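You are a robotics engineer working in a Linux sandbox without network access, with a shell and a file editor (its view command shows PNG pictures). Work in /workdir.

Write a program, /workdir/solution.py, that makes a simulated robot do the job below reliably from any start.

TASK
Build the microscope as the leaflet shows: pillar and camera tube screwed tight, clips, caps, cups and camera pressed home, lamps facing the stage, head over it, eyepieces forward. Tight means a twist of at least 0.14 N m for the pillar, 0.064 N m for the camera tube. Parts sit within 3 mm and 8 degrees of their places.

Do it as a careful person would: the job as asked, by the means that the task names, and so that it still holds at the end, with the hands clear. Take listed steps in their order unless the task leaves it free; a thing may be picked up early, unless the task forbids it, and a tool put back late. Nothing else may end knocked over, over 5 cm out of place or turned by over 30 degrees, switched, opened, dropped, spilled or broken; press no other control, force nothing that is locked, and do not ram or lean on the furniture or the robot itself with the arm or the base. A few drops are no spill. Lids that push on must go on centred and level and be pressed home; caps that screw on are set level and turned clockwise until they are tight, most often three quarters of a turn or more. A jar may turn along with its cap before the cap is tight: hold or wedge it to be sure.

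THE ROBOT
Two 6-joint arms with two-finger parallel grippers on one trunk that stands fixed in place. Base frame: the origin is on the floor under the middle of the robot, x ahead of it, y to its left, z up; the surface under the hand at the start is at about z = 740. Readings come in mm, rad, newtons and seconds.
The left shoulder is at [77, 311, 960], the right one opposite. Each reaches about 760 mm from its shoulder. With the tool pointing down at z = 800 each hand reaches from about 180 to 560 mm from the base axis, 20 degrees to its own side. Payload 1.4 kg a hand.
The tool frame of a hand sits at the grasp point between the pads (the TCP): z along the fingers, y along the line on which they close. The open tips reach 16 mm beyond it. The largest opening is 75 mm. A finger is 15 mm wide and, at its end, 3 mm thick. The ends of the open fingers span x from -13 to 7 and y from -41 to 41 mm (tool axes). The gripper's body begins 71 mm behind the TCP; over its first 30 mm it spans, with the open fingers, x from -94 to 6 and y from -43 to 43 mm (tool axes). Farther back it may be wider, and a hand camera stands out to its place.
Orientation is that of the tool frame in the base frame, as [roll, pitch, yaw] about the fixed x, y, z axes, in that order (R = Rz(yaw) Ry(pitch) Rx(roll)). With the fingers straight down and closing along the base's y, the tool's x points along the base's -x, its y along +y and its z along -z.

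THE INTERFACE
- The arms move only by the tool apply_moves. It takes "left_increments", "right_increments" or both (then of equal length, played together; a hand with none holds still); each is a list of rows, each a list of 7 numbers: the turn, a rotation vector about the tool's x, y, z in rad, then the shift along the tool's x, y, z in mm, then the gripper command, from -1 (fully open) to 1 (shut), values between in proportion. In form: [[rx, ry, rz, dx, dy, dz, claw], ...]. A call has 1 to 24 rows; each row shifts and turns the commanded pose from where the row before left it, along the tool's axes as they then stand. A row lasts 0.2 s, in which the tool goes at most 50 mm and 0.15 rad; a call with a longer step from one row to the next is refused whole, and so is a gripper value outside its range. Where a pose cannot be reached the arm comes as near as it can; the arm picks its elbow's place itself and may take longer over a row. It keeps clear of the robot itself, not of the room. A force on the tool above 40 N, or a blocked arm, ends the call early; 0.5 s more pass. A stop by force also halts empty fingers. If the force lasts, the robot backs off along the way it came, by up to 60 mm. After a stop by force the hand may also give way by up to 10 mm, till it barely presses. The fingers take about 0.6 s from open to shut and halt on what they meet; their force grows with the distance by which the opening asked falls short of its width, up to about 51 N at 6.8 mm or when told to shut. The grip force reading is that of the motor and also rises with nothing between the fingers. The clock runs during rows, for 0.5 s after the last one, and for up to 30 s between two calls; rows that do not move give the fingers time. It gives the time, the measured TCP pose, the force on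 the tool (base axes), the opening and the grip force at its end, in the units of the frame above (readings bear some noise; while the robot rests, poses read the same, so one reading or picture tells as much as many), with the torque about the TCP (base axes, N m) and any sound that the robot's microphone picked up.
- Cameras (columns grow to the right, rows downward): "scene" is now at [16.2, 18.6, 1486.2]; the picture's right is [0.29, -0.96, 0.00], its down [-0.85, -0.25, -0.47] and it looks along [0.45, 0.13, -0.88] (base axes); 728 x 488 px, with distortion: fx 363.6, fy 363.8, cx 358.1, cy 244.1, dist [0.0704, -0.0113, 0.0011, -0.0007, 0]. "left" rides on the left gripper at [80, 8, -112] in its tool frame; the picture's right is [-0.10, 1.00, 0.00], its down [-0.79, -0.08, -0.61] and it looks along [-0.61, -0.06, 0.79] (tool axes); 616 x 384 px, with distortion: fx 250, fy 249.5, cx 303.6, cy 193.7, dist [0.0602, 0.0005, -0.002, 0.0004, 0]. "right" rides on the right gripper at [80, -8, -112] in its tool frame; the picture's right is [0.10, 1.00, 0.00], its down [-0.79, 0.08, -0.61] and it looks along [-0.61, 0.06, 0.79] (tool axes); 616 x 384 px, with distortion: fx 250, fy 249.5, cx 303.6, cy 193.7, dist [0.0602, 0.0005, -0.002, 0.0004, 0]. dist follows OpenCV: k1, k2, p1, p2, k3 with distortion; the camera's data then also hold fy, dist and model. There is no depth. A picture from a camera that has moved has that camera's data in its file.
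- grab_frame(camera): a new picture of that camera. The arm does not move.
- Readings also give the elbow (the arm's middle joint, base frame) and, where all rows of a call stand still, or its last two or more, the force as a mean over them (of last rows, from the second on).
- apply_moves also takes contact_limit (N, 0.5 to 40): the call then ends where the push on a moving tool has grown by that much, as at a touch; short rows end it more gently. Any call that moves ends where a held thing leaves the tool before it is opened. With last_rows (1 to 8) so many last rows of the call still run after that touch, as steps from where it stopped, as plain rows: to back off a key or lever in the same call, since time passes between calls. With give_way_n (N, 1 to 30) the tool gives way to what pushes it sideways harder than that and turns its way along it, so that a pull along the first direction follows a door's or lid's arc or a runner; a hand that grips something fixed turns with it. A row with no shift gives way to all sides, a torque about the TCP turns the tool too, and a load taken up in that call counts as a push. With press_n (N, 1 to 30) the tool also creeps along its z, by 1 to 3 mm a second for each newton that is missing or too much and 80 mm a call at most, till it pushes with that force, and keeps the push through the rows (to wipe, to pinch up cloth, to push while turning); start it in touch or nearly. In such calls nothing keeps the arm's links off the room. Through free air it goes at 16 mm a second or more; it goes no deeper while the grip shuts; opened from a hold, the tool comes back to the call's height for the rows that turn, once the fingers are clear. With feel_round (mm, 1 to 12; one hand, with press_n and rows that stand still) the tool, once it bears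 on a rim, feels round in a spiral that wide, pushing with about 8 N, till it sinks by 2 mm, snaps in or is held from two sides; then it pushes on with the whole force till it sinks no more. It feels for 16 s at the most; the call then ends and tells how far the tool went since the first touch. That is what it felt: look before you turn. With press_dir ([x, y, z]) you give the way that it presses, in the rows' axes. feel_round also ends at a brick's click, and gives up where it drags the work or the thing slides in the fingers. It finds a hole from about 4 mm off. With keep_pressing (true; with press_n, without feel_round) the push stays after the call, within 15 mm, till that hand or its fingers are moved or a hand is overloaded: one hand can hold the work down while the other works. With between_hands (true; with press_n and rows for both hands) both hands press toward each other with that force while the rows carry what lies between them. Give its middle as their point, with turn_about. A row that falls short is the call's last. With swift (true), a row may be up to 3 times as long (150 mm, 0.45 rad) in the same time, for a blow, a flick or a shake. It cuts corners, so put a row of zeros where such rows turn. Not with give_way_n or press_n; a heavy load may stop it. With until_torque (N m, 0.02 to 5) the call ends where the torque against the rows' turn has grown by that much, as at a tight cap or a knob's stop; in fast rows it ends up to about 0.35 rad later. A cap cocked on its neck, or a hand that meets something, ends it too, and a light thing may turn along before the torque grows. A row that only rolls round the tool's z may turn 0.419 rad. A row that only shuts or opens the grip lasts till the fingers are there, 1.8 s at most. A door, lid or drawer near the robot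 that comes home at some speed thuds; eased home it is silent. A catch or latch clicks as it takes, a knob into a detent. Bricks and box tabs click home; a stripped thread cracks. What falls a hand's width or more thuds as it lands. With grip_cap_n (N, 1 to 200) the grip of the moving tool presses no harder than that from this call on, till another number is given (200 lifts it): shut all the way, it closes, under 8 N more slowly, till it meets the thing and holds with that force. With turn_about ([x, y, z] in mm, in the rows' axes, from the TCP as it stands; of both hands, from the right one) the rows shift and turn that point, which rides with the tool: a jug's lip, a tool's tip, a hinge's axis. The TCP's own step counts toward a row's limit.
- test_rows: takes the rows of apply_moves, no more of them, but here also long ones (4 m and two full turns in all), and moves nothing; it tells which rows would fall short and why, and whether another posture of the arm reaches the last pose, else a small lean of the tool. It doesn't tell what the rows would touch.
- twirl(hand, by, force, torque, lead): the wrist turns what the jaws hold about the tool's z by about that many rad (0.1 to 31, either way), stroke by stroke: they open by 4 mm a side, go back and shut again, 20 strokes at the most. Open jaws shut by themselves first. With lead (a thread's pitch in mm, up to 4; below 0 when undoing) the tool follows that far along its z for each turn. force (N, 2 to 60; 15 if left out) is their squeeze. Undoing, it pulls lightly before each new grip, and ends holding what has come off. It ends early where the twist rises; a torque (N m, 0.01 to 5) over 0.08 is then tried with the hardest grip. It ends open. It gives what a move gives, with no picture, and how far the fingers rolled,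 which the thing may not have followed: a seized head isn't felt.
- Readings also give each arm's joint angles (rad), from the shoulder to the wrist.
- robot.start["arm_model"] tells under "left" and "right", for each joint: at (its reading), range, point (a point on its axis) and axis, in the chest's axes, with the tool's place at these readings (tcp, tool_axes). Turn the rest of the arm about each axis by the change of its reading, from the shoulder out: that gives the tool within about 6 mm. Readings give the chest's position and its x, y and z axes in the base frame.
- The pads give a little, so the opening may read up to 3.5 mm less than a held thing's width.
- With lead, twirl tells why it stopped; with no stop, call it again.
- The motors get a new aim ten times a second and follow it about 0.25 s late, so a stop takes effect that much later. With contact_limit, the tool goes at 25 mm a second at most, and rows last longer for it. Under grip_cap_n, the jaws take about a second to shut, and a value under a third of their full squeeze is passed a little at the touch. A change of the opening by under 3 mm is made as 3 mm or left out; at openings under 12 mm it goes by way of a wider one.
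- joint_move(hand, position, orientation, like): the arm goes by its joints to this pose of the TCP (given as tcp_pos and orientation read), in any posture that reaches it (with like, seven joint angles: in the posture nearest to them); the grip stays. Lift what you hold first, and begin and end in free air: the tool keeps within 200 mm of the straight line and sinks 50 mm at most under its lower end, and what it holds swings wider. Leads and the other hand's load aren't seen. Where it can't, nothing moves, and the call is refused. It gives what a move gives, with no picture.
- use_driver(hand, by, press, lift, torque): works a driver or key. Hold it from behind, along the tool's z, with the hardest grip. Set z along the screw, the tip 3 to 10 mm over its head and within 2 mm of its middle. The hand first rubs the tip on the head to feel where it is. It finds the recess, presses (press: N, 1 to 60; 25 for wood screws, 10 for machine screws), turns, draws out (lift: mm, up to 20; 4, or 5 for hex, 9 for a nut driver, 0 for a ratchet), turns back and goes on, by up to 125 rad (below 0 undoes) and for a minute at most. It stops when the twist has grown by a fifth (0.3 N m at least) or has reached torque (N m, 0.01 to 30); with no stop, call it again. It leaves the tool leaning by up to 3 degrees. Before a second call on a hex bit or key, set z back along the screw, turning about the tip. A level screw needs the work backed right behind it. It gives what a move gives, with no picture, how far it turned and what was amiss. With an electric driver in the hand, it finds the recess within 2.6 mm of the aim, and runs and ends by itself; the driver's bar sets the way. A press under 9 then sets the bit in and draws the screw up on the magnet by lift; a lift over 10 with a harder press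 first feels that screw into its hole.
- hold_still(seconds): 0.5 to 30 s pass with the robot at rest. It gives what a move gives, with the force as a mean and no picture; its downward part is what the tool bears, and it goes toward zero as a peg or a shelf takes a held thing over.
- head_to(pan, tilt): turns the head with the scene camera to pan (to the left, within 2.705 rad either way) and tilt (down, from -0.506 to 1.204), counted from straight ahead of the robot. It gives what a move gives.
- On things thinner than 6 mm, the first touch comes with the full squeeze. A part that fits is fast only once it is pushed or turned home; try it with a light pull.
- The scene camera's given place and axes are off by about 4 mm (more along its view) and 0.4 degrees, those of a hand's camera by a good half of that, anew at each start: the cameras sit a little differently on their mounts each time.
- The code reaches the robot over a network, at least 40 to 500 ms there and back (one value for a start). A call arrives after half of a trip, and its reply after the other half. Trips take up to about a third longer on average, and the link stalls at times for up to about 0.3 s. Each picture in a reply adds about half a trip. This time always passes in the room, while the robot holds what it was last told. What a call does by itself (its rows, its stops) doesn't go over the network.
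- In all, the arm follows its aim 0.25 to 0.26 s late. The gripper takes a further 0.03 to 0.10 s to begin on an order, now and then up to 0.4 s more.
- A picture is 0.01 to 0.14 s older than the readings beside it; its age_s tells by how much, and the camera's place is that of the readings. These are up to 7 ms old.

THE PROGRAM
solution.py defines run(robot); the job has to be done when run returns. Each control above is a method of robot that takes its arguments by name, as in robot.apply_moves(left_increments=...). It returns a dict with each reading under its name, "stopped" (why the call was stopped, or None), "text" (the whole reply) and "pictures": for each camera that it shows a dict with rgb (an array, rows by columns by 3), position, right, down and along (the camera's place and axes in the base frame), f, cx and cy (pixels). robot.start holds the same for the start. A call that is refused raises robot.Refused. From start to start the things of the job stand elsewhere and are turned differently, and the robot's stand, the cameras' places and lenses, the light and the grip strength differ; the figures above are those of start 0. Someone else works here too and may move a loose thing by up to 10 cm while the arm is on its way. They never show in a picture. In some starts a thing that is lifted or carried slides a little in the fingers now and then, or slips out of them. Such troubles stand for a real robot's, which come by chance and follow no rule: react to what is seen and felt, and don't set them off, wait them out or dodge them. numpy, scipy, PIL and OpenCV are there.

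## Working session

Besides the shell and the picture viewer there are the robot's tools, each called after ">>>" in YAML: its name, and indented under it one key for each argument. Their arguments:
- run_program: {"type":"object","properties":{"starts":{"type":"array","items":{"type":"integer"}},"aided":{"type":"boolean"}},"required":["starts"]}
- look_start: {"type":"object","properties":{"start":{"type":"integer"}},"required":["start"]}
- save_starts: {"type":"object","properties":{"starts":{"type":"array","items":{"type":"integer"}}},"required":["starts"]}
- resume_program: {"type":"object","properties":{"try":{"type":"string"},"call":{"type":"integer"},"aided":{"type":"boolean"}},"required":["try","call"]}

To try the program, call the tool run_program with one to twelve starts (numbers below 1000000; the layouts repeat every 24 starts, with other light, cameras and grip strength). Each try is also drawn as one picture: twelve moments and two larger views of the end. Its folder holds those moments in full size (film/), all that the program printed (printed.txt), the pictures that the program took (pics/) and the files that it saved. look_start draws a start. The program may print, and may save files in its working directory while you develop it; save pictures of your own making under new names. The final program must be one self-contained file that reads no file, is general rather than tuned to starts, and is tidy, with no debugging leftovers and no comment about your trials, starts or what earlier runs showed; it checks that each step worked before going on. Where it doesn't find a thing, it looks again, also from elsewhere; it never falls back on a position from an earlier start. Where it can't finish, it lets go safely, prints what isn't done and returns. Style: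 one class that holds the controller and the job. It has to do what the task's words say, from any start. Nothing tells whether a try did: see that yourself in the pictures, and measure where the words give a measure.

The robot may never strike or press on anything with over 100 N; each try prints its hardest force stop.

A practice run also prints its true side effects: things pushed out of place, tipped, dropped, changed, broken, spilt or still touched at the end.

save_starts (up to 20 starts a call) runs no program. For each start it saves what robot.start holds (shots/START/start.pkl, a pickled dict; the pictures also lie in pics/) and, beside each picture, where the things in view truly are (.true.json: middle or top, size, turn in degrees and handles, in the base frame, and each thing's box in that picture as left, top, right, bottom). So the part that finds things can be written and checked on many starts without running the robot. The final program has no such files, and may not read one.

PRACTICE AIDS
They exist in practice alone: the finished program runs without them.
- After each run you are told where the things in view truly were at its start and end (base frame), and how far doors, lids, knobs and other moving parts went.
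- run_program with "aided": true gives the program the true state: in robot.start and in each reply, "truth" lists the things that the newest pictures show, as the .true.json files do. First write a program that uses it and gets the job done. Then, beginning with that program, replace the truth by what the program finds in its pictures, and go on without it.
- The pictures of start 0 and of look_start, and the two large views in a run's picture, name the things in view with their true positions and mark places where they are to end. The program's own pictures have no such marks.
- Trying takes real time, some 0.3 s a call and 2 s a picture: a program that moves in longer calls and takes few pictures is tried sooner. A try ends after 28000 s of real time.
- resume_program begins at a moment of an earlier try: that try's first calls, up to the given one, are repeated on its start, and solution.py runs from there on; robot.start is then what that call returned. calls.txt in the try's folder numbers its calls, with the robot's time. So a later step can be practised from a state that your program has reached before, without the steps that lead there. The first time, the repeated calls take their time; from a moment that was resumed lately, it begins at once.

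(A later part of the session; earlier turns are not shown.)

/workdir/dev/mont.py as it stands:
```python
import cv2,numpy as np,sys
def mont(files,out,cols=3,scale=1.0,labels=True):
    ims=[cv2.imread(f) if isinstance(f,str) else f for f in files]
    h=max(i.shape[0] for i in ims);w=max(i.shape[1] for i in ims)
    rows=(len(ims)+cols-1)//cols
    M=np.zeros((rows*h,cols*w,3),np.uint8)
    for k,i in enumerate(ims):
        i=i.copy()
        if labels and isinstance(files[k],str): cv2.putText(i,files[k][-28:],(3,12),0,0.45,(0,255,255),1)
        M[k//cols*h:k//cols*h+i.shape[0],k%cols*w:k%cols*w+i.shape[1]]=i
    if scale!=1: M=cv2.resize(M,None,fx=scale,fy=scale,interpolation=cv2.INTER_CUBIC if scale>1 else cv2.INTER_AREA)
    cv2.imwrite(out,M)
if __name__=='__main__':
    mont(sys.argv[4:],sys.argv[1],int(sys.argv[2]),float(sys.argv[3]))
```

```bash
cd /workdir; cat src/a_geometry.py src/b_shapes.py src/d_picture.py
```

```text
import math

import cv2
import numpy as np
from scipy.spatial import ConvexHull
from scipy.spatial.transform import Rotation

X, Y, Z = np.eye(3)
DEG = math.pi / 180


# ---------------------------------------------------------------- rigid motions (mm, rad)

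def unit(v):
    v = np.asarray(v, float)
    return v / np.maximum(np.linalg.norm(v, axis=-1, keepdims=True), 1e-12)


def cross(a, b):
    a, b = np.asarray(a), np.asarray(b)
    return a[..., [1, 2, 0]] * b[..., [2, 0, 1]] - a[..., [2, 0, 1]] * b[..., [1, 2, 0]]


def rot(vector):
    return cv2.Rodrigues(np.array(vector, float))[0]


def rotvec(matrix):
    r = matrix[:3, :3]
    v = np.array([r[2, 1] - r[1, 2], r[0, 2] - r[2, 0], r[1, 0] - r[0, 1]]) / 2
    sine, cosine = math.sqrt(v @ v), (r[0, 0] + r[1, 1] + r[2, 2] - 1) / 2
    if cosine < -0.99:
        return Rotation.from_matrix(r).as_rotvec()
    return v * (math.atan2(sine, cosine) / sine) if sine > 1e-12 else v


def frame(place=(0, 0, 0), axes=None):
    pose = np.eye(4)
    pose[:3, 3] = place
    if axes is not None:
        pose[:3, :3] = axes
    return pose


def inverse(pose):
    return frame(-pose[:3, :3].T @ pose[:3, 3], pose[:3, :3].T)


def apply(pose, points):
    return np.asarray(points, float) @ pose[:3, :3].T + pose[:3, 3]


def shifted(pose, by):
    return frame(pose[:3, 3] + by, pose[:3, :3])


def turned(pose, vector, about):
    r = rot(vector)
    return frame(about + r @ (pose[:3, 3] - about), r @ pose[:3, :3])


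def nudged(pose, step):
    """The pose shifted by step[:3] and turned in place by step[3:], both in the outer frame's axes."""
    return frame(pose[:3, 3] + step[:3], rot(step[3:]) @ pose[:3, :3])


def difference(pose, other):
    """The step that nudges other onto pose."""
    return np.concatenate([pose[:3, 3] - other[:3, 3], rotvec(pose[:3, :3] @ other[:3, :3].T)])


def lever(arm):
    """Maps a step at one point to the same motion at a point that lies by arm from it."""
    m = np.eye(6)
    m[:3, 3:] = [[0, arm[2], -arm[1]], [-arm[2], 0, arm[0]], [arm[1], -arm[0], 0]]
    return m


def swing(a, b):
    """The shortest turn from direction a to direction b, as a rotation vector."""
    axis = cross(unit(a), unit(b))
    return unit(axis) * math.atan2(np.linalg.norm(axis), unit(a) @ unit(b))


def angle(a, b):
    return math.acos(min(1.0, max(-1.0, unit(a) @ unit(b))))


def square(axes):
    u, _, v = np.linalg.svd(axes)
    return u @ v


def wrap(a):
    return (a + math.pi) % (2 * math.pi) - math.pi


# ---------------------------------------------------------------- shapes made of turned and flat-sided pieces

MAT, WHITE, BLACK, METAL, BLUE, TRAY, CREAM, HAND, NOTHING = range(9)
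COLOURS = np.array([[100, 148, 122], [210, 212, 206], [48, 49, 50], [160, 165, 162], [45, 92, 175],
                    [88, 90, 100], [215, 220, 180], [52, 55, 54], [130, 140, 135]], float)


def lathe(profile, at=(0, 0, 0), axis=Z):
    """A turned piece: (radius, height, material up to the next point) round its section."""
    return "lathe", np.array(profile, float), np.array(at, float), unit(axis)


def rod(start, end, radius, material):
    length = np.linalg.norm(np.subtract(end, start))
    section = [(0, 0), (radius, 0), (radius, length), (0, length)]
    return lathe([(r, z, material) for r, z in section], start, np.subtract(end, start))


def solid(corners, material, rounding=0.0):
    return "solid", np.array(corners, float), material, rounding


def block(low, high, material, rounding=0.0, pose=None):
    corners = [(x, y, z) for x in (low[0] + rounding, high[0] - rounding) for y in (low[1] + rounding, high[1] - rounding)
               for z in (low[2] + rounding, high[2] - rounding)]
    return solid(corners if pose is None else apply(pose, corners), material, rounding)


class Shape:
    """Gives a thing's outlines as seen from any point, and what rays meet on it."""

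    def __init__(self, *pieces, bores=(), spacing=2.5):
        self.bores = bores
        cones, self.solids, rims, flanks, ridges, cloud = [], [], [], [], [], []
        for piece in pieces:
            if piece[0] == "lathe":
                self._add_lathe(*piece[1:], spacing, cones, rims, flanks, cloud)
            else:
                self._add_solid(*piece[1:], spacing, ridges, cloud)
        self.cones = np.array(cones).reshape(-1, 11)
        self.rims = np.concatenate(rims) if rims else np.zeros((0, 6))
        self.flanks = np.concatenate(flanks) if flanks else np.zeros((0, 8))
        self.ridges = np.concatenate(ridges) if ridges else np.zeros((0, 13))
        self.cloud = np.concatenate(cloud)
        self.low, self.high = self.cloud.min(0), self.cloud.max(0)
        self.middle = (self.low + self.high) / 2
        self.radius = np.linalg.norm(self.cloud - self.middle, axis=1).max() + 1

    @staticmethod
    def _add_lathe(profile, at, axis, spacing, cones, rims, flanks, cloud):
        u = unit(cross(axis, X if abs(axis[0]) < 0.9 else Y))
        v = cross(axis, u)

        def ring(radius, height, step):
            a = np.linspace(0, 2 * math.pi, int(np.clip(2 * math.pi * radius / step, 12, 72)), endpoint=False)[:, None]
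            return at + height * axis + radius * (np.cos(a) * u + np.sin(a) * v), np.cos(a) * v - np.sin(a) * u

        for radius, height, _ in profile:
            if radius > 0:
                rims.append(np.hstack(ring(radius, height, spacing)))
        for (r0, z0, material), (r1, z1, _) in zip(profile, profile[1:]):
            cones.append([*at, *axis, r0, z0, r1, z1, material])
            for f in np.linspace(0, 1, int(math.hypot(r1 - r0, z1 - z0) / 6) + 2):
                cloud.append(ring(r0 + f * (r1 - r0), z0 + f * (z1 - z0), 6)[0])
            if abs(z1 - z0) > 1.4:
                count = max(1, int(abs(z1 - z0) / spacing))
                f = (np.arange(count)[:, None] + 0.5) / count
                flanks.append(np.hstack([at + (z0 + f * (z1 - z0)) * axis, np.tile(axis, (count, 1)),
                                         r0 + f * (r1 - r0), np.full((count, 1), (r1 - r0) / (z1 - z0))]))

    def _add_solid(self, corners, material, rounding, spacing, ridges, cloud):
        hull = ConvexHull(corners)
        planes = np.unique(hull.equations.round(5), axis=0)
        planes[:, 3] -= 0.7 * rounding
        self.solids.append((planes, material))
        found = []
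        for i, near in enumerate(hull.neighbors):
            for j in near[near > i]:
                n0, n1 = hull.equations[i, :3], hull.equations[j, :3]
                if n0 @ n1 < 0.9999:
                    found.append((tuple(np.intersect1d(hull.simplices[i], hull.simplices[j])), n0, n1))
        for ends, n0, n1 in sorted(found, key=lambda edge: edge[0]):
            a, b = corners[list(ends)]
            count = int(np.clip(np.linalg.norm(b - a) / spacing, 1, 48))
            points = a + (np.arange(count)[:, None] + 0.5) / count * (b - a)
            ridges.append(np.hstack([points, np.tile([*unit(b - a), *n0, *n1, rounding], (count, 1))]))
            cloud.append(np.vstack([a, points[::2], b]) + rounding * unit(n0 + n1))

    def outline(self, eye):
        """Points on the edges that an eye may see, their directions, and which of them exist for this eye."""
        middle, axis, radius, slope = self.flanks[:, :3], self.flanks[:, 3:6], self.flanks[:, 6:7], self.flanks[:, 7:8]
        up = ((eye - middle) * axis).sum(1, keepdims=True)
        out = eye - middle - up * axis
        cosine = (radius + slope * up) / np.maximum(np.linalg.norm(out, axis=1, keepdims=True), 1e-6)
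        sine = np.sqrt(np.maximum(1 - cosine ** 2, 0))
        sides = [cosine * unit(out) + way * sine * cross(axis, unit(out)) for way in (1, -1)]
        point, along, n0, n1 = (self.ridges[:, i:i + 3] for i in (0, 3, 6, 9))
        normal = unit(cross(along, point - eye))
        normal *= np.sign((normal * (n0 + n1)).sum(1, keepdims=True))
        grazed = (((eye - point) * n0).sum(1) > 0) != (((eye - point) * n1).sum(1) > 0)
        normal[~grazed] = unit(n0 + n1)[~grazed]
        points = [self.rims[:, :3], *(middle + radius * side for side in sides), point + self.ridges[:, 12:] * normal]
        directions = [self.rims[:, 3:], *(unit(axis + slope * side) for side in sides), along]
        exists = [np.ones(len(self.rims), bool), sine[:, 0] > 0, sine[:, 0] > 0, grazed | (self.ridges[:, 12] == 0)]
        return np.concatenate(points), np.concatenate(directions), np.concatenate(exists)

    def cast(self, eye, rays):
        """How far each unit ray from the eye goes to this shape, and the material it meets."""
        depth, material = np.full(len(rays), np.inf), np.full(len(rays), NOTHING)
        gap = self.middle - eye
        ahead = rays @ gap
        near = np.flatnonzero((gap @ gap - ahead ** 2 < self.radius ** 2) & (ahead > -self.radius))
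        if not len(near):
            return depth, material
        rays, hits, kinds = rays[near], [], []
        with np.errstate(all="ignore"):
            if len(self.cones):
                start, axis = eye - self.cones[:, :3], self.cones[:, 3:6]
                r0, z0, r1, z1, kind = self.cones[:, 6:].T
                height, climb = (start * axis).sum(1), rays @ axis.T
                a, b, c = 1 - climb ** 2, rays @ start.T - height * climb, (start ** 2).sum(1) - height ** 2
                flat = np.abs(z1 - z0) < 1e-2
                t = (z0[flat] - height[flat]) / climb[:, flat]
                off = (a[:, flat] * t + 2 * b[:, flat]) * t + c[flat]
                hits.append(np.where((t > 0) & ((off - r0[flat] ** 2) * (off - r1[flat] ** 2) <= 0), t, np.inf))
                kinds.append(kind[flat])
                r0, z0, r1, z1, height, climb = r0[~flat], z0[~flat], r1[~flat], z1[~flat], height[~flat], climb[:, ~flat]
                slope = (r1 - r0) / (z1 - z0)
                wide, widen = r0 + slope * (height - z0), slope * climb
                a, b, c = a[:, ~flat] - widen ** 2, b[:, ~flat] - wide * widen, c[~flat] - wide ** 2
                root = np.sqrt(b * b - a * c)
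                for t in ((-b - root) / a, (-b + root) / a):
                    z = height + t * climb
                    hits.append(np.where((t > 0) & ((z - z0) * (z - z1) <= 0), t, np.inf))
                    kinds.append(kind[~flat])
            for planes, kind in self.solids:
                closing = rays @ planes[:, :3].T
                t = -(planes[:, :3] @ eye + planes[:, 3]) / closing
                enter = np.where(closing < 0, t, -np.inf).max(1)
                met = (enter > 0) & (enter < np.where(closing >= 0, t, np.inf).min(1))
                for x, y, radius in self.bores:
                    met &= np.hypot(eye[0] + enter * rays[:, 0] - x, eye[1] + enter * rays[:, 1] - y) > radius
                hits.append(np.where(met, enter, np.inf)[:, None])
                kinds.append([kind])
        hits = np.hstack(hits)
        first = hits.argmin(1)
        depth[near] = hits[np.arange(len(near)), first]
        material[near] = np.concatenate(kinds)[first]
        return depth, material


# ---------------------------------------------------------------- pictures and the edges in them

TABLE = 740.0
PLAIN_RAYS = {}


class Picture:
    """One picture with its lens, and the camera's pose as the robot reads it."""

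    def __init__(self, data):
        self.rgb = np.asarray(data["rgb"])
        self.height, self.width = self.rgb.shape[:2]
        self.lens = np.array([[data["f"], 0, data["cx"]], [0, data["fy"], data["cy"]], [0, 0, 1.0]])
        self.distortion = np.array(data["dist"], float)
        self.read = frame(data["position"], square(np.column_stack([data["right"], data["down"], data["along"]])))
        self.smooth = cv2.GaussianBlur(self.rgb.astype(np.float32), (0, 0), 0.7)

    def project(self, points):
        """Pixels of points given in the camera's frame."""
        depth = np.maximum(points[..., 2], 1e-3)
        x, y = np.clip(points[..., 0] / depth, -2.2, 2.2), np.clip(points[..., 1] / depth, -2.2, 2.2)
        k1, k2, p1, p2, _ = self.distortion
        r2 = x * x + y * y
        scale = 1 + (k1 + k2 * np.minimum(r2, 3.5)) * np.minimum(r2, 3.5)
        return np.stack([self.lens[0, 0] * (x * scale + 2 * p1 * x * y + p2 * (r2 + 2 * x * x)) + self.lens[0, 2],
                         self.lens[1, 1] * (y * scale + p1 * (r2 + 2 * y * y) + 2 * p2 * x * y) + self.lens[1, 2]], -1)

    def rays(self, pixels):
        """Unit rays through pixels, in the camera's frame."""
        flat = cv2.undistortPointsIter(np.asarray(pixels, float).reshape(-1, 1, 2), self.lens, self.distortion,
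                                       None, None, (cv2.TERM_CRITERIA_COUNT, 12, 0)).reshape(-1, 2)
        return unit(np.column_stack([flat, np.ones(len(flat))]))

    def contains(self, pixels, margin=0):
        return ((pixels[..., 0] >= margin) & (pixels[..., 0] <= self.width - 1 - margin)
                & (pixels[..., 1] >= margin) & (pixels[..., 1] <= self.height - 1 - margin))

    def sample(self, pixels, image=None):
        pixels = np.asarray(pixels, np.float32)
        return cv2.remap(self.smooth if image is None else image, pixels[..., 0], pixels[..., 1], cv2.INTER_LINEAR,
                         borderMode=cv2.BORDER_REPLICATE)


def cast(scene, camera, rays):
    """Depth, material and owner (index into the scene, -1 for the table) along rays of a camera."""
    rays = rays @ camera[:3, :3].T
    depth = np.where(rays[:, 2] < -1e-3, (TABLE - 6 - camera[2, 3]) / np.minimum(rays[:, 2], -1e-3), 1e5)
    material, owner = np.where(depth < 1500, MAT, NOTHING), np.full(len(rays), -1)
    for index, (shape, pose) in enumerate(scene):
        far, kind = shape.cast((camera[:3, 3] - pose[:3, 3]) @ pose[:3, :3], rays @ pose[:3, :3])
        nearer = far < depth
        depth[nearer], material[nearer], owner[nearer] = far[nearer], kind[nearer], index
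    return depth, material, owner


class Edges:
    """The visible edges of one thing of a scene, and the picture's contrast across each of them."""

    STEP = 0.5

    def __init__(self, picture, camera, scene, index, reach, most=420):
        shape, pose = scene[index]
        self.picture, self.reach = picture, reach
        seen = inverse(camera) @ pose
        points, directions, exists = shape.outline(inverse(seen)[:3, 3])
        inside = apply(seen, points)
        pixels = picture.project(inside)
        tangents = picture.project(inside + 0.2 * directions @ seen[:3, :3].T) - pixels
        sight = np.linalg.norm(tangents, axis=1) * inside[:, 2] / (0.2 * picture.lens[0, 0])
        ids = np.flatnonzero(exists & (inside[:, 2] > 20) & picture.contains(pixels, 3) & (sight > 0.25))
        ids = ids[np.linspace(0, len(ids) - 1, min(len(ids), 3 * most)).astype(int)]
        self.count = 0
        if not len(ids):
            return
        far = np.linalg.norm(inside[ids], axis=1)
        ids = ids[cast(scene, camera, inside[ids] / far[:, None])[0] > far - 1.2]
        if not len(ids):
            return
        normals = unit(tangents[ids])[:, ::-1] * [1, -1]
        far = np.linalg.norm(inside[ids], axis=1)
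        beside = np.concatenate([pixels[ids] + way * normals for way in (-1.6, -0.3, 0.3, 1.6)])
        depth, material, owner = (v.reshape(4, -1) for v in cast(scene, camera, picture.rays(beside)))
        sharp = (material[1] != material[2]) | (np.abs(depth[1] - depth[2]) > 6)
        sharp |= (material[0] != material[3]) & (ids >= len(points) - len(shape.ridges))
        thin = (material[0] == material[3]) & (material[1] != material[2])
        before, after = np.where(thin, material[1], material[0]), np.where(thin, material[2], material[3])
        contrast = COLOURS[after] - COLOURS[before]
        hidden = ((owner != index) & (owner >= 0) & (depth < far - 2)).any(0)
        keep = sharp & ~hidden & (owner == index).any(0) & (np.linalg.norm(contrast, axis=1) > 45)
        keep = np.flatnonzero(keep)
        keep = keep[np.linspace(0, len(keep) - 1, min(len(keep), most)).astype(int)]
        self.ids, self.count = ids[keep], len(keep)
        if not self.count:
            return
        self.points, self.pixels, self.normals = points[self.ids], pixels[self.ids], normals[keep]
        self.shiny = ((before == METAL) | (after == METAL))[keep] & ((before != BLACK) & (after != BLACK))[keep]
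        self.weight = np.where(self.shiny, 0.5, 1.0)
        self._measure(contrast[keep], before[keep], after[keep])

    def _measure(self, contrast, before, after):
        self.offsets = np.arange(-self.reach, self.reach + 0.01, self.STEP)
        steps = np.arange(-self.reach - 1, self.reach + 1.01, self.STEP)
        line = self.pixels[:, None] + steps[None, :, None] * self.normals[:, None]
        sideways = self.normals[:, None, ::-1] * [0.8, -0.8]
        colours = (self.picture.sample(line + sideways) + self.picture.sample(line - sideways)) / 2
        change = colours[:, 4:] - colours[:, :-4]
        level = (colours[:, 4:] + colours[:, :-4]).mean(2) / 2
        response = np.einsum("nsc,nc->ns", change, unit(contrast))
        grey = change.sum(2) / math.sqrt(3)
        green = (change @ [-0.75, 0.65, 0.1]) * ((after == MAT).astype(float) - (before == MAT))[:, None]
        on_mat = ((after == MAT) | (before == MAT))[:, None]
        shiny = np.where(on_mat, np.maximum(2.0 * green + 0.45 * np.abs(grey), 0), 0.8 * np.abs(grey))
        response = np.where(self.shiny[:, None], shiny, response) * self.picture.contains(line[:, 2:-2])
        clearness = np.maximum(response, 0) / (0.25 * level + 25)
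        self.strength = np.clip((clearness - 0.1) / 0.45, 0, 1)
        left, middle, right = response[:, :-2], response[:, 1:-1], response[:, 2:]
        peak = (middle > left) & (middle >= right)
        self.peaks = self.offsets[1:-1] + self.STEP * np.clip((right - left) / np.maximum(
            2 * (2 * middle - left - right), 1e-9), -0.5, 0.5)
        self.belief = peak * self.strength[:, 1:-1] * (0.6 + 0.4 * np.minimum(clearness[:, 1:-1] / 2, 1))

    def score(self, moves):
        """How well the edges fit when each is moved along its normal; one row of moves per guess."""
        columns = np.rint((moves + self.reach) / self.STEP).astype(int)
        found = self.strength[np.arange(self.count), np.clip(columns, 0, len(self.offsets) - 1)]
        return (found * (np.abs(moves) <= self.reach)) @ self.weight / self.weight.sum()

    def match(self, moves, spread):
        """For each edge, where the picture has it and how sure that is, given that it is expected at moves."""
        likely = self.belief * np.exp(-0.5 * ((self.peaks - moves[:, None]) / spread) ** 2)
        total = likely.sum(1)
        return (likely * self.peaks).sum(1) / np.maximum(total, 1e-9), self.weight * total / (total + 0.15)

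    def motion(self, camera, pose):
        """Where the edges lie along their normals for these poses, and how that changes with a step of the thing."""
        world = apply(pose, self.points)
        inside = (world - camera[:3, 3]) @ camera[:3, :3]
        pixels = self.picture.project(inside)
        slopes = np.stack([((self.picture.project(inside + 0.05 * axis) - pixels) * self.normals).sum(1) / 0.05
                           for axis in (X, Y, Z)], 1) @ camera[:3, :3].T
        return ((pixels - self.pixels) * self.normals).sum(1), np.hstack([slopes, cross(world - pose[:3, 3], slopes)])
```

```bash
cd /workdir; cat dev/lib.py dev/models.py dev/geo.py dev/ctl.py
```

```text
import glob,pickle,json,sys,time
_src=''.join(open(f).read() for f in sorted(glob.glob('/workdir/src/[a-z]_*.py')))
open('/workdir/tmp/_all.py','w').write(_src)
exec(compile(_src,'/workdir/tmp/_all.py','exec'))
np.set_printoptions(precision=2,suppress=True,linewidth=200)
from mont import mont
def overlay(pic,camera,scene,idx=None,zoom=3,box=None,flip=True,size=None,alledges=False):
    pts=[]
    for i in (range(len(scene)) if idx is None else idx):
        if alledges:
            sh,po=scene[i]; seen=inverse(camera)@po; p,_,ex=sh.outline(inverse(seen)[:3,3]); p=apply(seen,p[ex]); p=p[p[:,2]>15]
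            if len(p):
                far=np.linalg.norm(p,axis=1); p=p[cast(scene,camera,p/far[:,None])[0]>far-1.2]; pts+=[(u,(0,255,255)) for u in pic.project(p)]
            continue
        e=Edges(pic,camera,scene,i,3)
        if e.count:
            t,w=e.match(np.zeros(e.count),0.9)
            pts+=[(u,(0,255,0) if k>0.5*w0 else (0,0,255)) for u,k,w0 in zip(e.pixels,w,e.weight)]
    if box=='auto':
        P=np.array([u for u,_ in pts]) if pts else np.array([[0,0],[615,383.]]); c=(P.min(0)+P.max(0))/2; r=(P.max(0)-P.min(0)).max()/2+12
        box=(c[0]-r,c[1]-r,c[0]+r,c[1]+r); zoom=(size or 400)/(2*r)
    if box is None: box=(0,0,pic.width,pic.height)
    W,H=int(round((box[2]-box[0])*zoom)),int(round((box[3]-box[1])*zoom))
    M=np.array([[-zoom,0,zoom*box[2]],[0,-zoom,zoom*box[3]]],float) if flip else np.array([[zoom,0,-zoom*box[0]],[0,zoom,-zoom*box[1]]],float)
    im=cv2.warpAffine(pic.rgb[...,::-1],M,(W,H),flags=cv2.INTER_CUBIC); im=(255*(im/255.)**0.75).astype(np.uint8)
    for u,c in pts:
        v=M[:,:2]@u+M[:,2]; cv2.circle(im,(int(v[0]*16),int(v[1]*16)),18,c,-1,cv2.LINE_AA,4)
    return im
def truth_pose(t,shape):
    R=rot([0,0,t['yaw']*DEG]); return frame(np.array(t['centre'])-R@shape.middle,R)
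def alltruth(s):
    seen={}
    for c in ['scene','left','right']:
        for t in json.load(open(f'/workdir/shots/{s}/pics/000_{c}.true.json'))['things']: seen[(t['name'],tuple(t['centre']))]=t
    return list(seen.values())
def fitcam(pic,camera,scene,idx,sig=(10,10,10,.05,.05,.05),reach=24,search=True,rng=np.random.default_rng(0)):
    "camera pose from fixed things; returns camera, info, score"
    prior=camera; P=np.diag(1/np.array(sig,float)**2); H=P;sc=0
    for rch,sp in ([(reach,None)] if search else [])+[(10,(4,3,2)),(5,(2,1.4,1)),(3,(1,.8,.7))]:
        E=[(Edges(pic,camera,scene,i,rch),scene[i][1]) for i in idx]; E=[(e,p) for e,p in E if e.count>3]
        if not E: return camera,P,0
        if sp is None:
            J=np.vstack([-e.motion(camera,p)[1]@lever(p[:3,3]-camera[:3,3]) for e,p in E]); ns=np.cumsum([0]+[e.count for e,_ in E])
            mu=np.zeros(6);L=np.diag(sig)
            for it in range(7):
                D=mu+rng.standard_normal((1500,6))@L.T; mv=D@J.T
                s=sum(e.score(mv[:,a:b])*e.count for (e,_),a,b in zip(E,ns,ns[1:]))/ns[-1]-0.004*np.einsum('ni,ij,nj->n',D,P,D)
                top=D[np.argsort(-s)[:25]]; mu=top[:5].mean(0); L=np.linalg.cholesky(np.cov(top.T)+np.diag(sig)**2*1e-4)
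            camera=nudged(camera,mu); continue
        for s_ in sp:
            H=P.copy();g=P@difference(prior,camera);sc=0;n=0
            for e,p in E:
                m,J=e.motion(camera,p); J=-J@lever(p[:3,3]-camera[:3,3]); t,w=e.match(m,s_); sc+=w.sum();n+=e.weight.sum(); w=w/(s_*1.5)**2
                H+=J.T@(J*w[:,None]); g+=J.T@(w*(t-m))
            camera=nudged(camera,np.linalg.solve(H,g))
    return camera,H,sc/n
from lib import *
W,B,M=WHITE,BLACK,METAL
def base(p):
    h=p['h']
    def hole(x,y,R,r): return lathe([(R,h,B),(r,h-2,B),(r,h-10,B),(0,h-10,B)],(x,y,0))
    hs=[(s*p['cx'],p['cy'],p['cR'],2.2) for s in(1,-1)]+[(s*p['lx'],p['ly'],p['lR'],4.2) for s in (1,-1)]
    return Shape(block((-p['w'],-p['d'],0),(p['w'],p['d'],h),W,p['ro']),
      lathe([(p['sR'],h,B),(p['sR'],h-p['s1'],B),(p['sr'],h-p['s1'],W),(p['sr'],h-p['s2'],W),(p['sw'],h-p['s2'],CREAM),(0,h-p['s2'],CREAM)],(0,p['sy'],0)),
      *[hole(*a) for a in hs],
      lathe([(p['bR'],h,W),(p['bR'],h+p['bh'],W),(p['st'],h+p['bh'],M),(p['st'],41,M),(0,41,M)],(0,p['by'],0)),
      bores=[(x,y,R) for x,y,R,_ in hs]+[(0,p['sy'],p['sR'])])
PB=dict(h=22,w=85,d=110,ro=1,cx=22,cy=10,cR=4.4,lx=64,ly=22,lR=6.3,sy=-30,sR=30.3,sr=20.1,sw=13.8,s1=4.2,s2=6,by=75,bR=18,bh=5,st=4.4)
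def L(*pr,**k): return lathe(pr,**k)
def clip(p):
    return Shape(L((0,-p['pl'],M),(p['pr']-0.8,-p['pl'],M),(p['pr'],-p['pl']+1.5,M),(p['pr'],0,M),(p['r'],0,M),(p['r'],p['h']-1,M),(p['r']-1,p['h'],M),(0,p['h'],M)),
        block((-p['bw'],-p['bl'],p['z0']),(p['bw'],-p['r']+1,p['z0']+p['bt']),M),spacing=1.5)
PC=dict(pl=8,pr=2,r=5.5,h=15,bw=3.5,bl=38.5,z0=1,bt=1)
def lamp(p):
    pts=[(0,0,p['h']),(0,p['y1'],p['z1']),(0,p['y2'],p['z2']),(0,p['y3'],p['z3'])]
    ax=np.array([0,-np.cos(p['a']*DEG),-np.sin(p['a']*DEG)])
    return Shape(L((0,-p['pl'],M),(p['pr']-1,-p['pl'],M),(p['pr'],-p['pl']+1.5,M),(p['pr'],0,B),(p['r'],0,B),(p['r'],p['h']-p['c'],B),(p['r2'],p['h'],B),(0,p['h'],B)),
      *[rod(a,b,p['gr'],M) for a,b in zip(pts,pts[1:])],
      L((0,0,B),(p['h0'],0,B),(p['hr'],p['hc'],B),(p['hr'],p['hl'],B),(p['lr'],p['hl'],CREAM),(0,p['hl'],CREAM),at=(0,p['hy'],p['hz']),axis=ax),spacing=2)
PL=dict(pl=10,pr=3.9,r=7,h=22,c=3,r2=5,y1=-2,z1=42,y2=-10,z2=56,y3=-21,z3=60,gr=3,h0=5,hr=8.5,hc=5,hl=20,lr=7,hy=-20,hz=59,a=50)
def tube(p): return Shape(L((0,10,B),(p['ri'],10,M),(p['ri'],0,M),(p['r'],0,M),(p['r'],p['z1'],B),(p['r'],p['z2'],M),(p['r'],p['z3']-1,M),(p['r']-1,p['z3'],M),(p['rt'],p['z3'],B),(p['rt'],p['h'],B),(0,p['h'],B)),spacing=2)
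PT=dict(ri=10,r=15,z1=16,z2=29,z3=35,rt=10.5,h=40)
def eyepiece(p): return Shape(L((0,-p['bl'],M),(p['br'],-p['bl'],M),(p['br'],0,B),(p['r'],0,B),(p['r'],p['z1'],B),(p['r1'],p['z1'],B),(p['r1'],p['h']-1.5,B),(p['r2'],p['h'],B),(p['r3'],p['h'],W),(p['r4'],p['h'],B),(0,p['h'],B)),spacing=2)
PE=dict(bl=15,br=11.5,r=14.5,z1=26,r1=12.5,h=32,r2=11,r3=10,r4=7)
def cap(p): return Shape(L((0,8,B),(7,8,B),(7,0,B),(p['r'],0,B),(p['r'],p['z1'],B),(p['r1'],p['h'],B),(0,p['h'],B)),spacing=2)
PK=dict(r=13,z1=13,r1=10.5,h=16)
def cup(p): return Shape(L((p['ri'],0,B),(p['r'],0,B),(p['r1'],p['h'],B),(p['r2'],p['h'],B),(p['ri'],p['z1'],B),(p['ri'],0,B)),spacing=2)
PU=dict(r=17,r1=18,h=14,r2=12.5,ri=12.4,z1=8)
def cam(p): return Shape(block((-p['w'],-p['w'],p['z0']),(p['w'],p['w'],p['h']),BLUE,p['ro']),L((0,6,B),(10.5,6,B),(10.5,0,B),(p['r'],0,B),(p['r'],p['z0'],B)),L((p['d'],p['h']+.1,B),(0,p['h']+.1,B)),spacing=2)
PM=dict(w=19,z0=8,h=36,ro=2,r=14,d=8)
def sleeve(p): return Shape(L((p['ri'],0,B),(p['r'],0,B),(p['r'],p['h'],B),(p['ri'],p['h'],B),(p['ri'],0,B)))
PS=dict(ri=11.5,r=16,h=70)
def disc(p,m): return Shape(L((0,0,m),(p['r'],0,m),(p['r'],p['h'],m),(0,p['h'],m)))
def pillar(p): return Shape(L((0,0,M),(p['r'],0,M),(p['r'],p['z1']-2,M),(p['r']-2,p['z1'],M),(p['rt'],p['z1'],M),(p['rt'],p['h'],M),(0,p['h'],M)))
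PP=dict(r=11,z1=150,rt=6,h=158)
def arm(p):
    return Shape(L((p['ri'],0,W),(p['r'],0,W),(p['r'],p['h'],W),(p['ri'],p['h'],W),(p['ri'],0,W)),
      block((-p['w'],p['y1'],p['b0']),(p['w'],-13,p['b1']),W,1),block((-p['w2'],p['y2']+p['Ri']+2,p['n0']),(p['w2'],p['y1']+2,p['n1']),W,1),
      L((p['Ri'],p['R0'],W),(p['R'],p['R0'],W),(p['R'],p['R1'],W),(p['Ri'],p['R1'],W),(p['Ri'],p['R0'],W),at=(0,p['y2'],0)),
      L((0,-p['kl'],B),(p['kr']-1,-p['kl'],B),(p['kr'],1-p['kl'],B),(p['kr'],-p['w'],B),(p['kr'],p['w'],B),(p['kr'],p['kl']-1,B),(p['kr']-1,p['kl'],B),(0,p['kl'],B),at=(0,p['ky'],p['kz']),axis=X))
PA=dict(ri=11.5,r=21,h=46,w=17,y1=-56,b0=2,b1=44,w2=15,y2=-105,n0=0.2,n1=18,Ri=26,R=34,R0=0,R1=16,kl=30,kr=15,ky=-38,kz=23)
def head(p):
    t=p['t']*DEG; ax=np.array([0,-np.sin(t),np.cos(t)]); F=frame((0,p['py'],p['pz']),rot([p['t2']*DEG,0,0]))
    return Shape(L((0,-p['ol'],B),(p['o0'],-p['ol'],B),(p['o1'],-p['oc'],B),(p['o1'],0,W),(p['f'],0,W),(p['f'],p['f1'],W),(p['g'],p['f1'],B),(p['g'],p['g1'],W),(p['g2'],p['g1'],W),(p['g2'],p['b0'],W)),
      block((-p['w'],p['y0'],p['b0']),(p['w'],p['y1'],p['b1']),W,p['ro']),
      block((-p['pw'],-p['pd'],-p['ph']),(p['pw'],p['pd'],0),W,p['ro'],F),
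      L((p['nr'],p['b1'],M),(p['nr'],p['n1'],M),(p['ni'],p['n1'],B),(0,p['n1'],B),at=(0,p['ny'],0)),
      *[L((p['tr'],-p['tl'],B),(p['tr'],0,B),(p['ti'],0,B),(p['ti'],-20,B),(0,-20,B),at=(s*p['tx'],p['ty'],p['tz']),axis=ax) for s in(1,-1)])
PH=dict(t=30,t2=30,py=-38,pz=62,ol=30,o0=20,oc=20,o1=25,f=32,f1=6,g=29,g1=20,g2=30,b0=28,w=27,y0=-27,y1=27,b1=62,ro=3,pw=45,pd=17,ph=24,nr=9.5,n1=68,ni=7,ny=0,tr=15,tl=36,ti=12,tx=29,ty=-56,tz=86)
def tpose(t,sh,side=1):
    R=rot([0,0,t['yaw']*DEG])
    if t['tilt']>45: R=R@rot([0,side*np.pi/2,0])
    return frame(np.array(t['centre'])-R@sh.middle,R)
LL={r:pickle.load(open(f'/workdir/runs/{r}/log.pkl','rb')) for r in ('006_start2','006_start0')}
import numpy as np, cv2, pickle, json
from scipy.spatial.transform import Rotation as Rot
def rv(v): return Rot.from_rotvec(v).as_matrix()
def rlog(R): return Rot.from_matrix(R).as_rotvec()
def T(R=None,p=(0,0,0)):
    M=np.eye(4)
    if R is not None: M[:3,:3]=R
    M[:3,3]=p; return M
def inv(M):
    return T(M[:3,:3].T,-M[:3,:3].T@M[:3,3])
def Rz(a): return rv([0,0,a])
def Ry(a): return rv([0,a,0])
def Rx(a): return rv([a,0,0])
DOWN=np.diag([-1.,1,-1])
def pose_of(r,h): return T(Rot.from_euler('xyz',r[h+'_orientation']).as_matrix(),r[h+'_tcp_pos'])
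def cam_T(p):
    R=np.c_[p['right'],p['down'],p['along']]
    U,_,V=np.linalg.svd(R); return T(U@V,p['position'])
def K_of(p): return np.array([[p['f'],0,p['cx']],[0,p['fy'],p['cy']],[0,0,1.]])
def project(p,X,C=None):
    C=cam_T(p) if C is None else C
    X=np.atleast_2d(np.asarray(X,float)); Y=(X-C[:3,3])@C[:3,:3]
    x=Y[:,0]/Y[:,2];y=Y[:,1]/Y[:,2];k1,k2,p1,p2,k3=p['dist'];r2=x*x+y*y
    s=1+k1*r2+k2*r2*r2+k3*r2**3
    return np.c_[p['f']*(x*s+2*p1*x*y+p2*(r2+2*x*x))+p['cx'],p['fy']*(y*s+p1*(r2+2*y*y)+2*p2*x*y)+p['cy']]
def rays(p,uv,C=None):
    C=cam_T(p) if C is None else C
    n=cv2.undistortPointsIter(np.asarray(uv,float).reshape(-1,1,2),K_of(p),np.asarray(p['dist'],float),None,None,(3,30,1e-9)).reshape(-1,2)
    return np.c_[n,np.ones(len(n))]@C[:3,:3].T
def on_plane(p,uv,z,C=None):
    C=cam_T(p) if C is None else C
    d=rays(p,uv,C); return C[:3,3]+d*((z-C[2,3])/d[:,2])[:,None]
class Arm:
    def __init__(s,m,chest=(0,0,960)):
        k=[0,1,3,4,5,6]; s.k=k
        s.at=np.array(m['at'])[k]; s.rng=np.array(m['range'])[k]
        s.pt=np.array(m['point'])[k]+chest; s.ax=np.array(m['axis'])[k]; s.ax/=np.linalg.norm(s.ax,axis=1)[:,None]
        R=np.array(m['tool_axes']).T; U,_,V=np.linalg.svd(R)
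        s.T0=T(U@V,np.array(m['tcp'])+chest)
    def fk(s,q,full=False):
        M=np.eye(4);P=[];A=[]
        for i in range(6):
            P.append(M[:3,:3]@s.pt[i]+M[:3,3]);A.append(M[:3,:3]@s.ax[i])
            R=cv2.Rodrigues(s.ax[i]*(q[i]-s.at[i]))[0]; M=M@T(R,s.pt[i]-R@s.pt[i])
        M=M@s.T0
        return (M,np.array(P),np.array(A)) if full else M
    def ik(s,G,q0=None,it=40):
        q=np.array(s.at if q0 is None else q0,float)
        for _ in range(it):
            M,P,A=s.fk(q,True)
            e=np.r_[G[:3,3]-M[:3,3],200*cv2.Rodrigues(G[:3,:3]@M[:3,:3].T)[0].ravel()]
            if np.linalg.norm(e)<0.02: break
            J=np.r_[np.cross(A,M[:3,3]-P).T,200*A.T]
            d=np.linalg.solve(J.T@J+25*np.eye(6),J.T@e); d*=min(1,0.4/max(abs(d).max(),1e-9))
            q=np.clip(q+d,s.rng[:,0],s.rng[:,1])
        return q,np.linalg.norm(e)
from geo import *
class Ctl:
    def __init__(s,robot):
        s.rb=robot; s.r=robot.start
        s.cmd={h:pose_of(s.r,h) for h in('left','right')}
        s.g={'left':-1.,'right':-1.}
        s.arm={h:Arm(robot.start['arm_model'][h]) for h in('left','right')} if 'arm_model' in robot.start else None
        s.log=[]
    def pose(s,h): return pose_of(s.r,h)
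    def q(s,h): return np.array(s.r[h+'_joint angles'])[[0,1,3,4,5,6]]
    def rows(s,h,G,mm=40,rad=0.13,g=None):
        A=s.cmd[h]; w=rlog(A[:3,:3].T@G[:3,:3]); d=G[:3,3]-A[:3,3]
        n=max(1,int(np.ceil(max(np.linalg.norm(w)/rad,np.linalg.norm(d)/mm))))
        out=[];P=A
        for i in range(1,n+1):
            N=T(A[:3,:3]@rv(w*i/n),A[:3,3]+d*i/n); D=inv(P)@N;P=N
            out.append([*map(float,rlog(D[:3,:3])),*map(float,D[:3,3]),s.g[h] if g is None else g])
        return out
    def move(s,h,G,mm=40,rad=0.13,g=None,**kw):
        rows=s.rows(h,G,mm,rad,g)
        if g is not None: s.g[h]=g
        for i in range(0,len(rows),24):
            s.r=s.rb.apply_moves(**{h+'_increments':rows[i:i+24]},**kw)
            if s.r['stopped']: print('STOP',s.r['stopped']);break
        s.cmd[h]=G.copy()
        return s.r
    def shot(s,c,tag=''):
        r=s.rb.grab_frame(camera=c); p=r['pictures'][c]
        s.log.append(dict(tag=tag,cam=c,pic=p,r={k:v for k,v in s.r.items() if k!='pictures'},truth=r.get('truth'),cmd={k:v.copy() for k,v in s.cmd.items()}))
        return p
    def save(s,n='log.pkl'): pickle.dump(s.log,open(n,'wb'))
CAM={'left':T(np.array([[-0.097,-0.788,-0.608],[0.995,-0.075,-0.06],[0.001,-0.611,0.791]]),[80,8,-112]),
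     'right':T(np.array([[0.098,-0.787,-0.609],[0.995,0.078,0.059],[0.001,-0.612,0.791]]),[80,-8,-112])}
def tool(p,yaw=0,tilt=0,roll=0): return T(Rz(yaw)@Ry(-tilt)@DOWN@Rz(roll),p)
HAND=np.array([[0,40,8,10],[0,-40,8,10],[-8,48,-20,20],[-8,-48,-20,20],[-20,55,-55,32],[-20,-55,-55,32],[-44,0,-90,55],[-60,40,-90,40],[-60,-40,-90,40],[-44,0,-150,45],[-44,0,-210,55],[85,0,-118,32],[40,0,-125,22]],float)
def clear(G,obs):
    P=HAND[:,:3]@G[:3,:3].T+G[:3,3]; m=(P[:,2]-HAND[:,3]-740).min()
    for (x,y,r,z) in obs:
        dr=np.maximum(np.hypot(P[:,0]-x,P[:,1]-y)-r,0); dz=np.maximum(P[:,2]-z,0)
        m=min(m,(np.hypot(dr,dz)-HAND[:,3]).min())
    return m
def obstacles(truth):
    return [(t['centre'][0],t['centre'][1],(max(t['size'][:2])*0.62 if t['tilt']<30 else max(t['size'])*0.6),t['foot_top_z'][1]) for t in truth]
def alltruth(s):
    seen={}
    for c in ['scene','left','right']:
        for t in json.load(open(f'/workdir/shots/{s}/pics/000_{c}.true.json'))['things']: seen[(t['name'],tuple(t['centre']))]=t
    return list(seen.values())
def view_pose(h,P,dist,yaw,tilt,roll=0,up=0.25):
    R=tool([0,0,0],yaw,tilt,roll)[:3,:3]; C=CAM[h]
    d=np.array([0,-up,1.]);d=d/np.linalg.norm(d)*dist
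    return T(R,np.array(P)-R@(C[:3,:3]@d+C[:3,3]))
def path(c,h,G,obs,margin=10):
    a=c.arm[h]; q0,_=a.ik(c.cmd[h],c.q(h)); q1,e=a.ik(G,q0)
    if e>0.3 or (q1<a.rng[:,0]+0.04).any() or (q1>a.rng[:,1]-0.04).any() or q1[2]<0.45: return None
    for lift in (0,0.15,0.3,0.5,0.7):
        n=int(np.ceil(max(abs(q1-q0).max()+2*lift,0.05)/0.06)); out=[];ok=True
        for i in range(1,n+1):
            u=i/n; q=q0+(q1-q0)*u; q[1]-=lift*np.sin(np.pi*u)
            M=a.fk(q); out.append(M)
            if clear(M,obs)<margin or M[0,3]>700 or M[1,3]>600: ok=False;break
        if ok: return out
def follow(c,h,poses,**kw):
    rows=[]
    for M in poses:
        rows+=c.rows(h,M,48,0.145); c.cmd[h]=M
    for i in range(0,len(rows),24):
        c.r=c.rb.apply_moves(**{h+'_increments':rows[i:i+24]},**kw)
        if c.r['stopped'] or 'reach' in c.r['text']:
            print('STOP',c.r['stopped'],[l for l in c.r['text'].split('\n') if 'reach' in l]); c.cmd[h]=c.pose(h); return False
    return True
```

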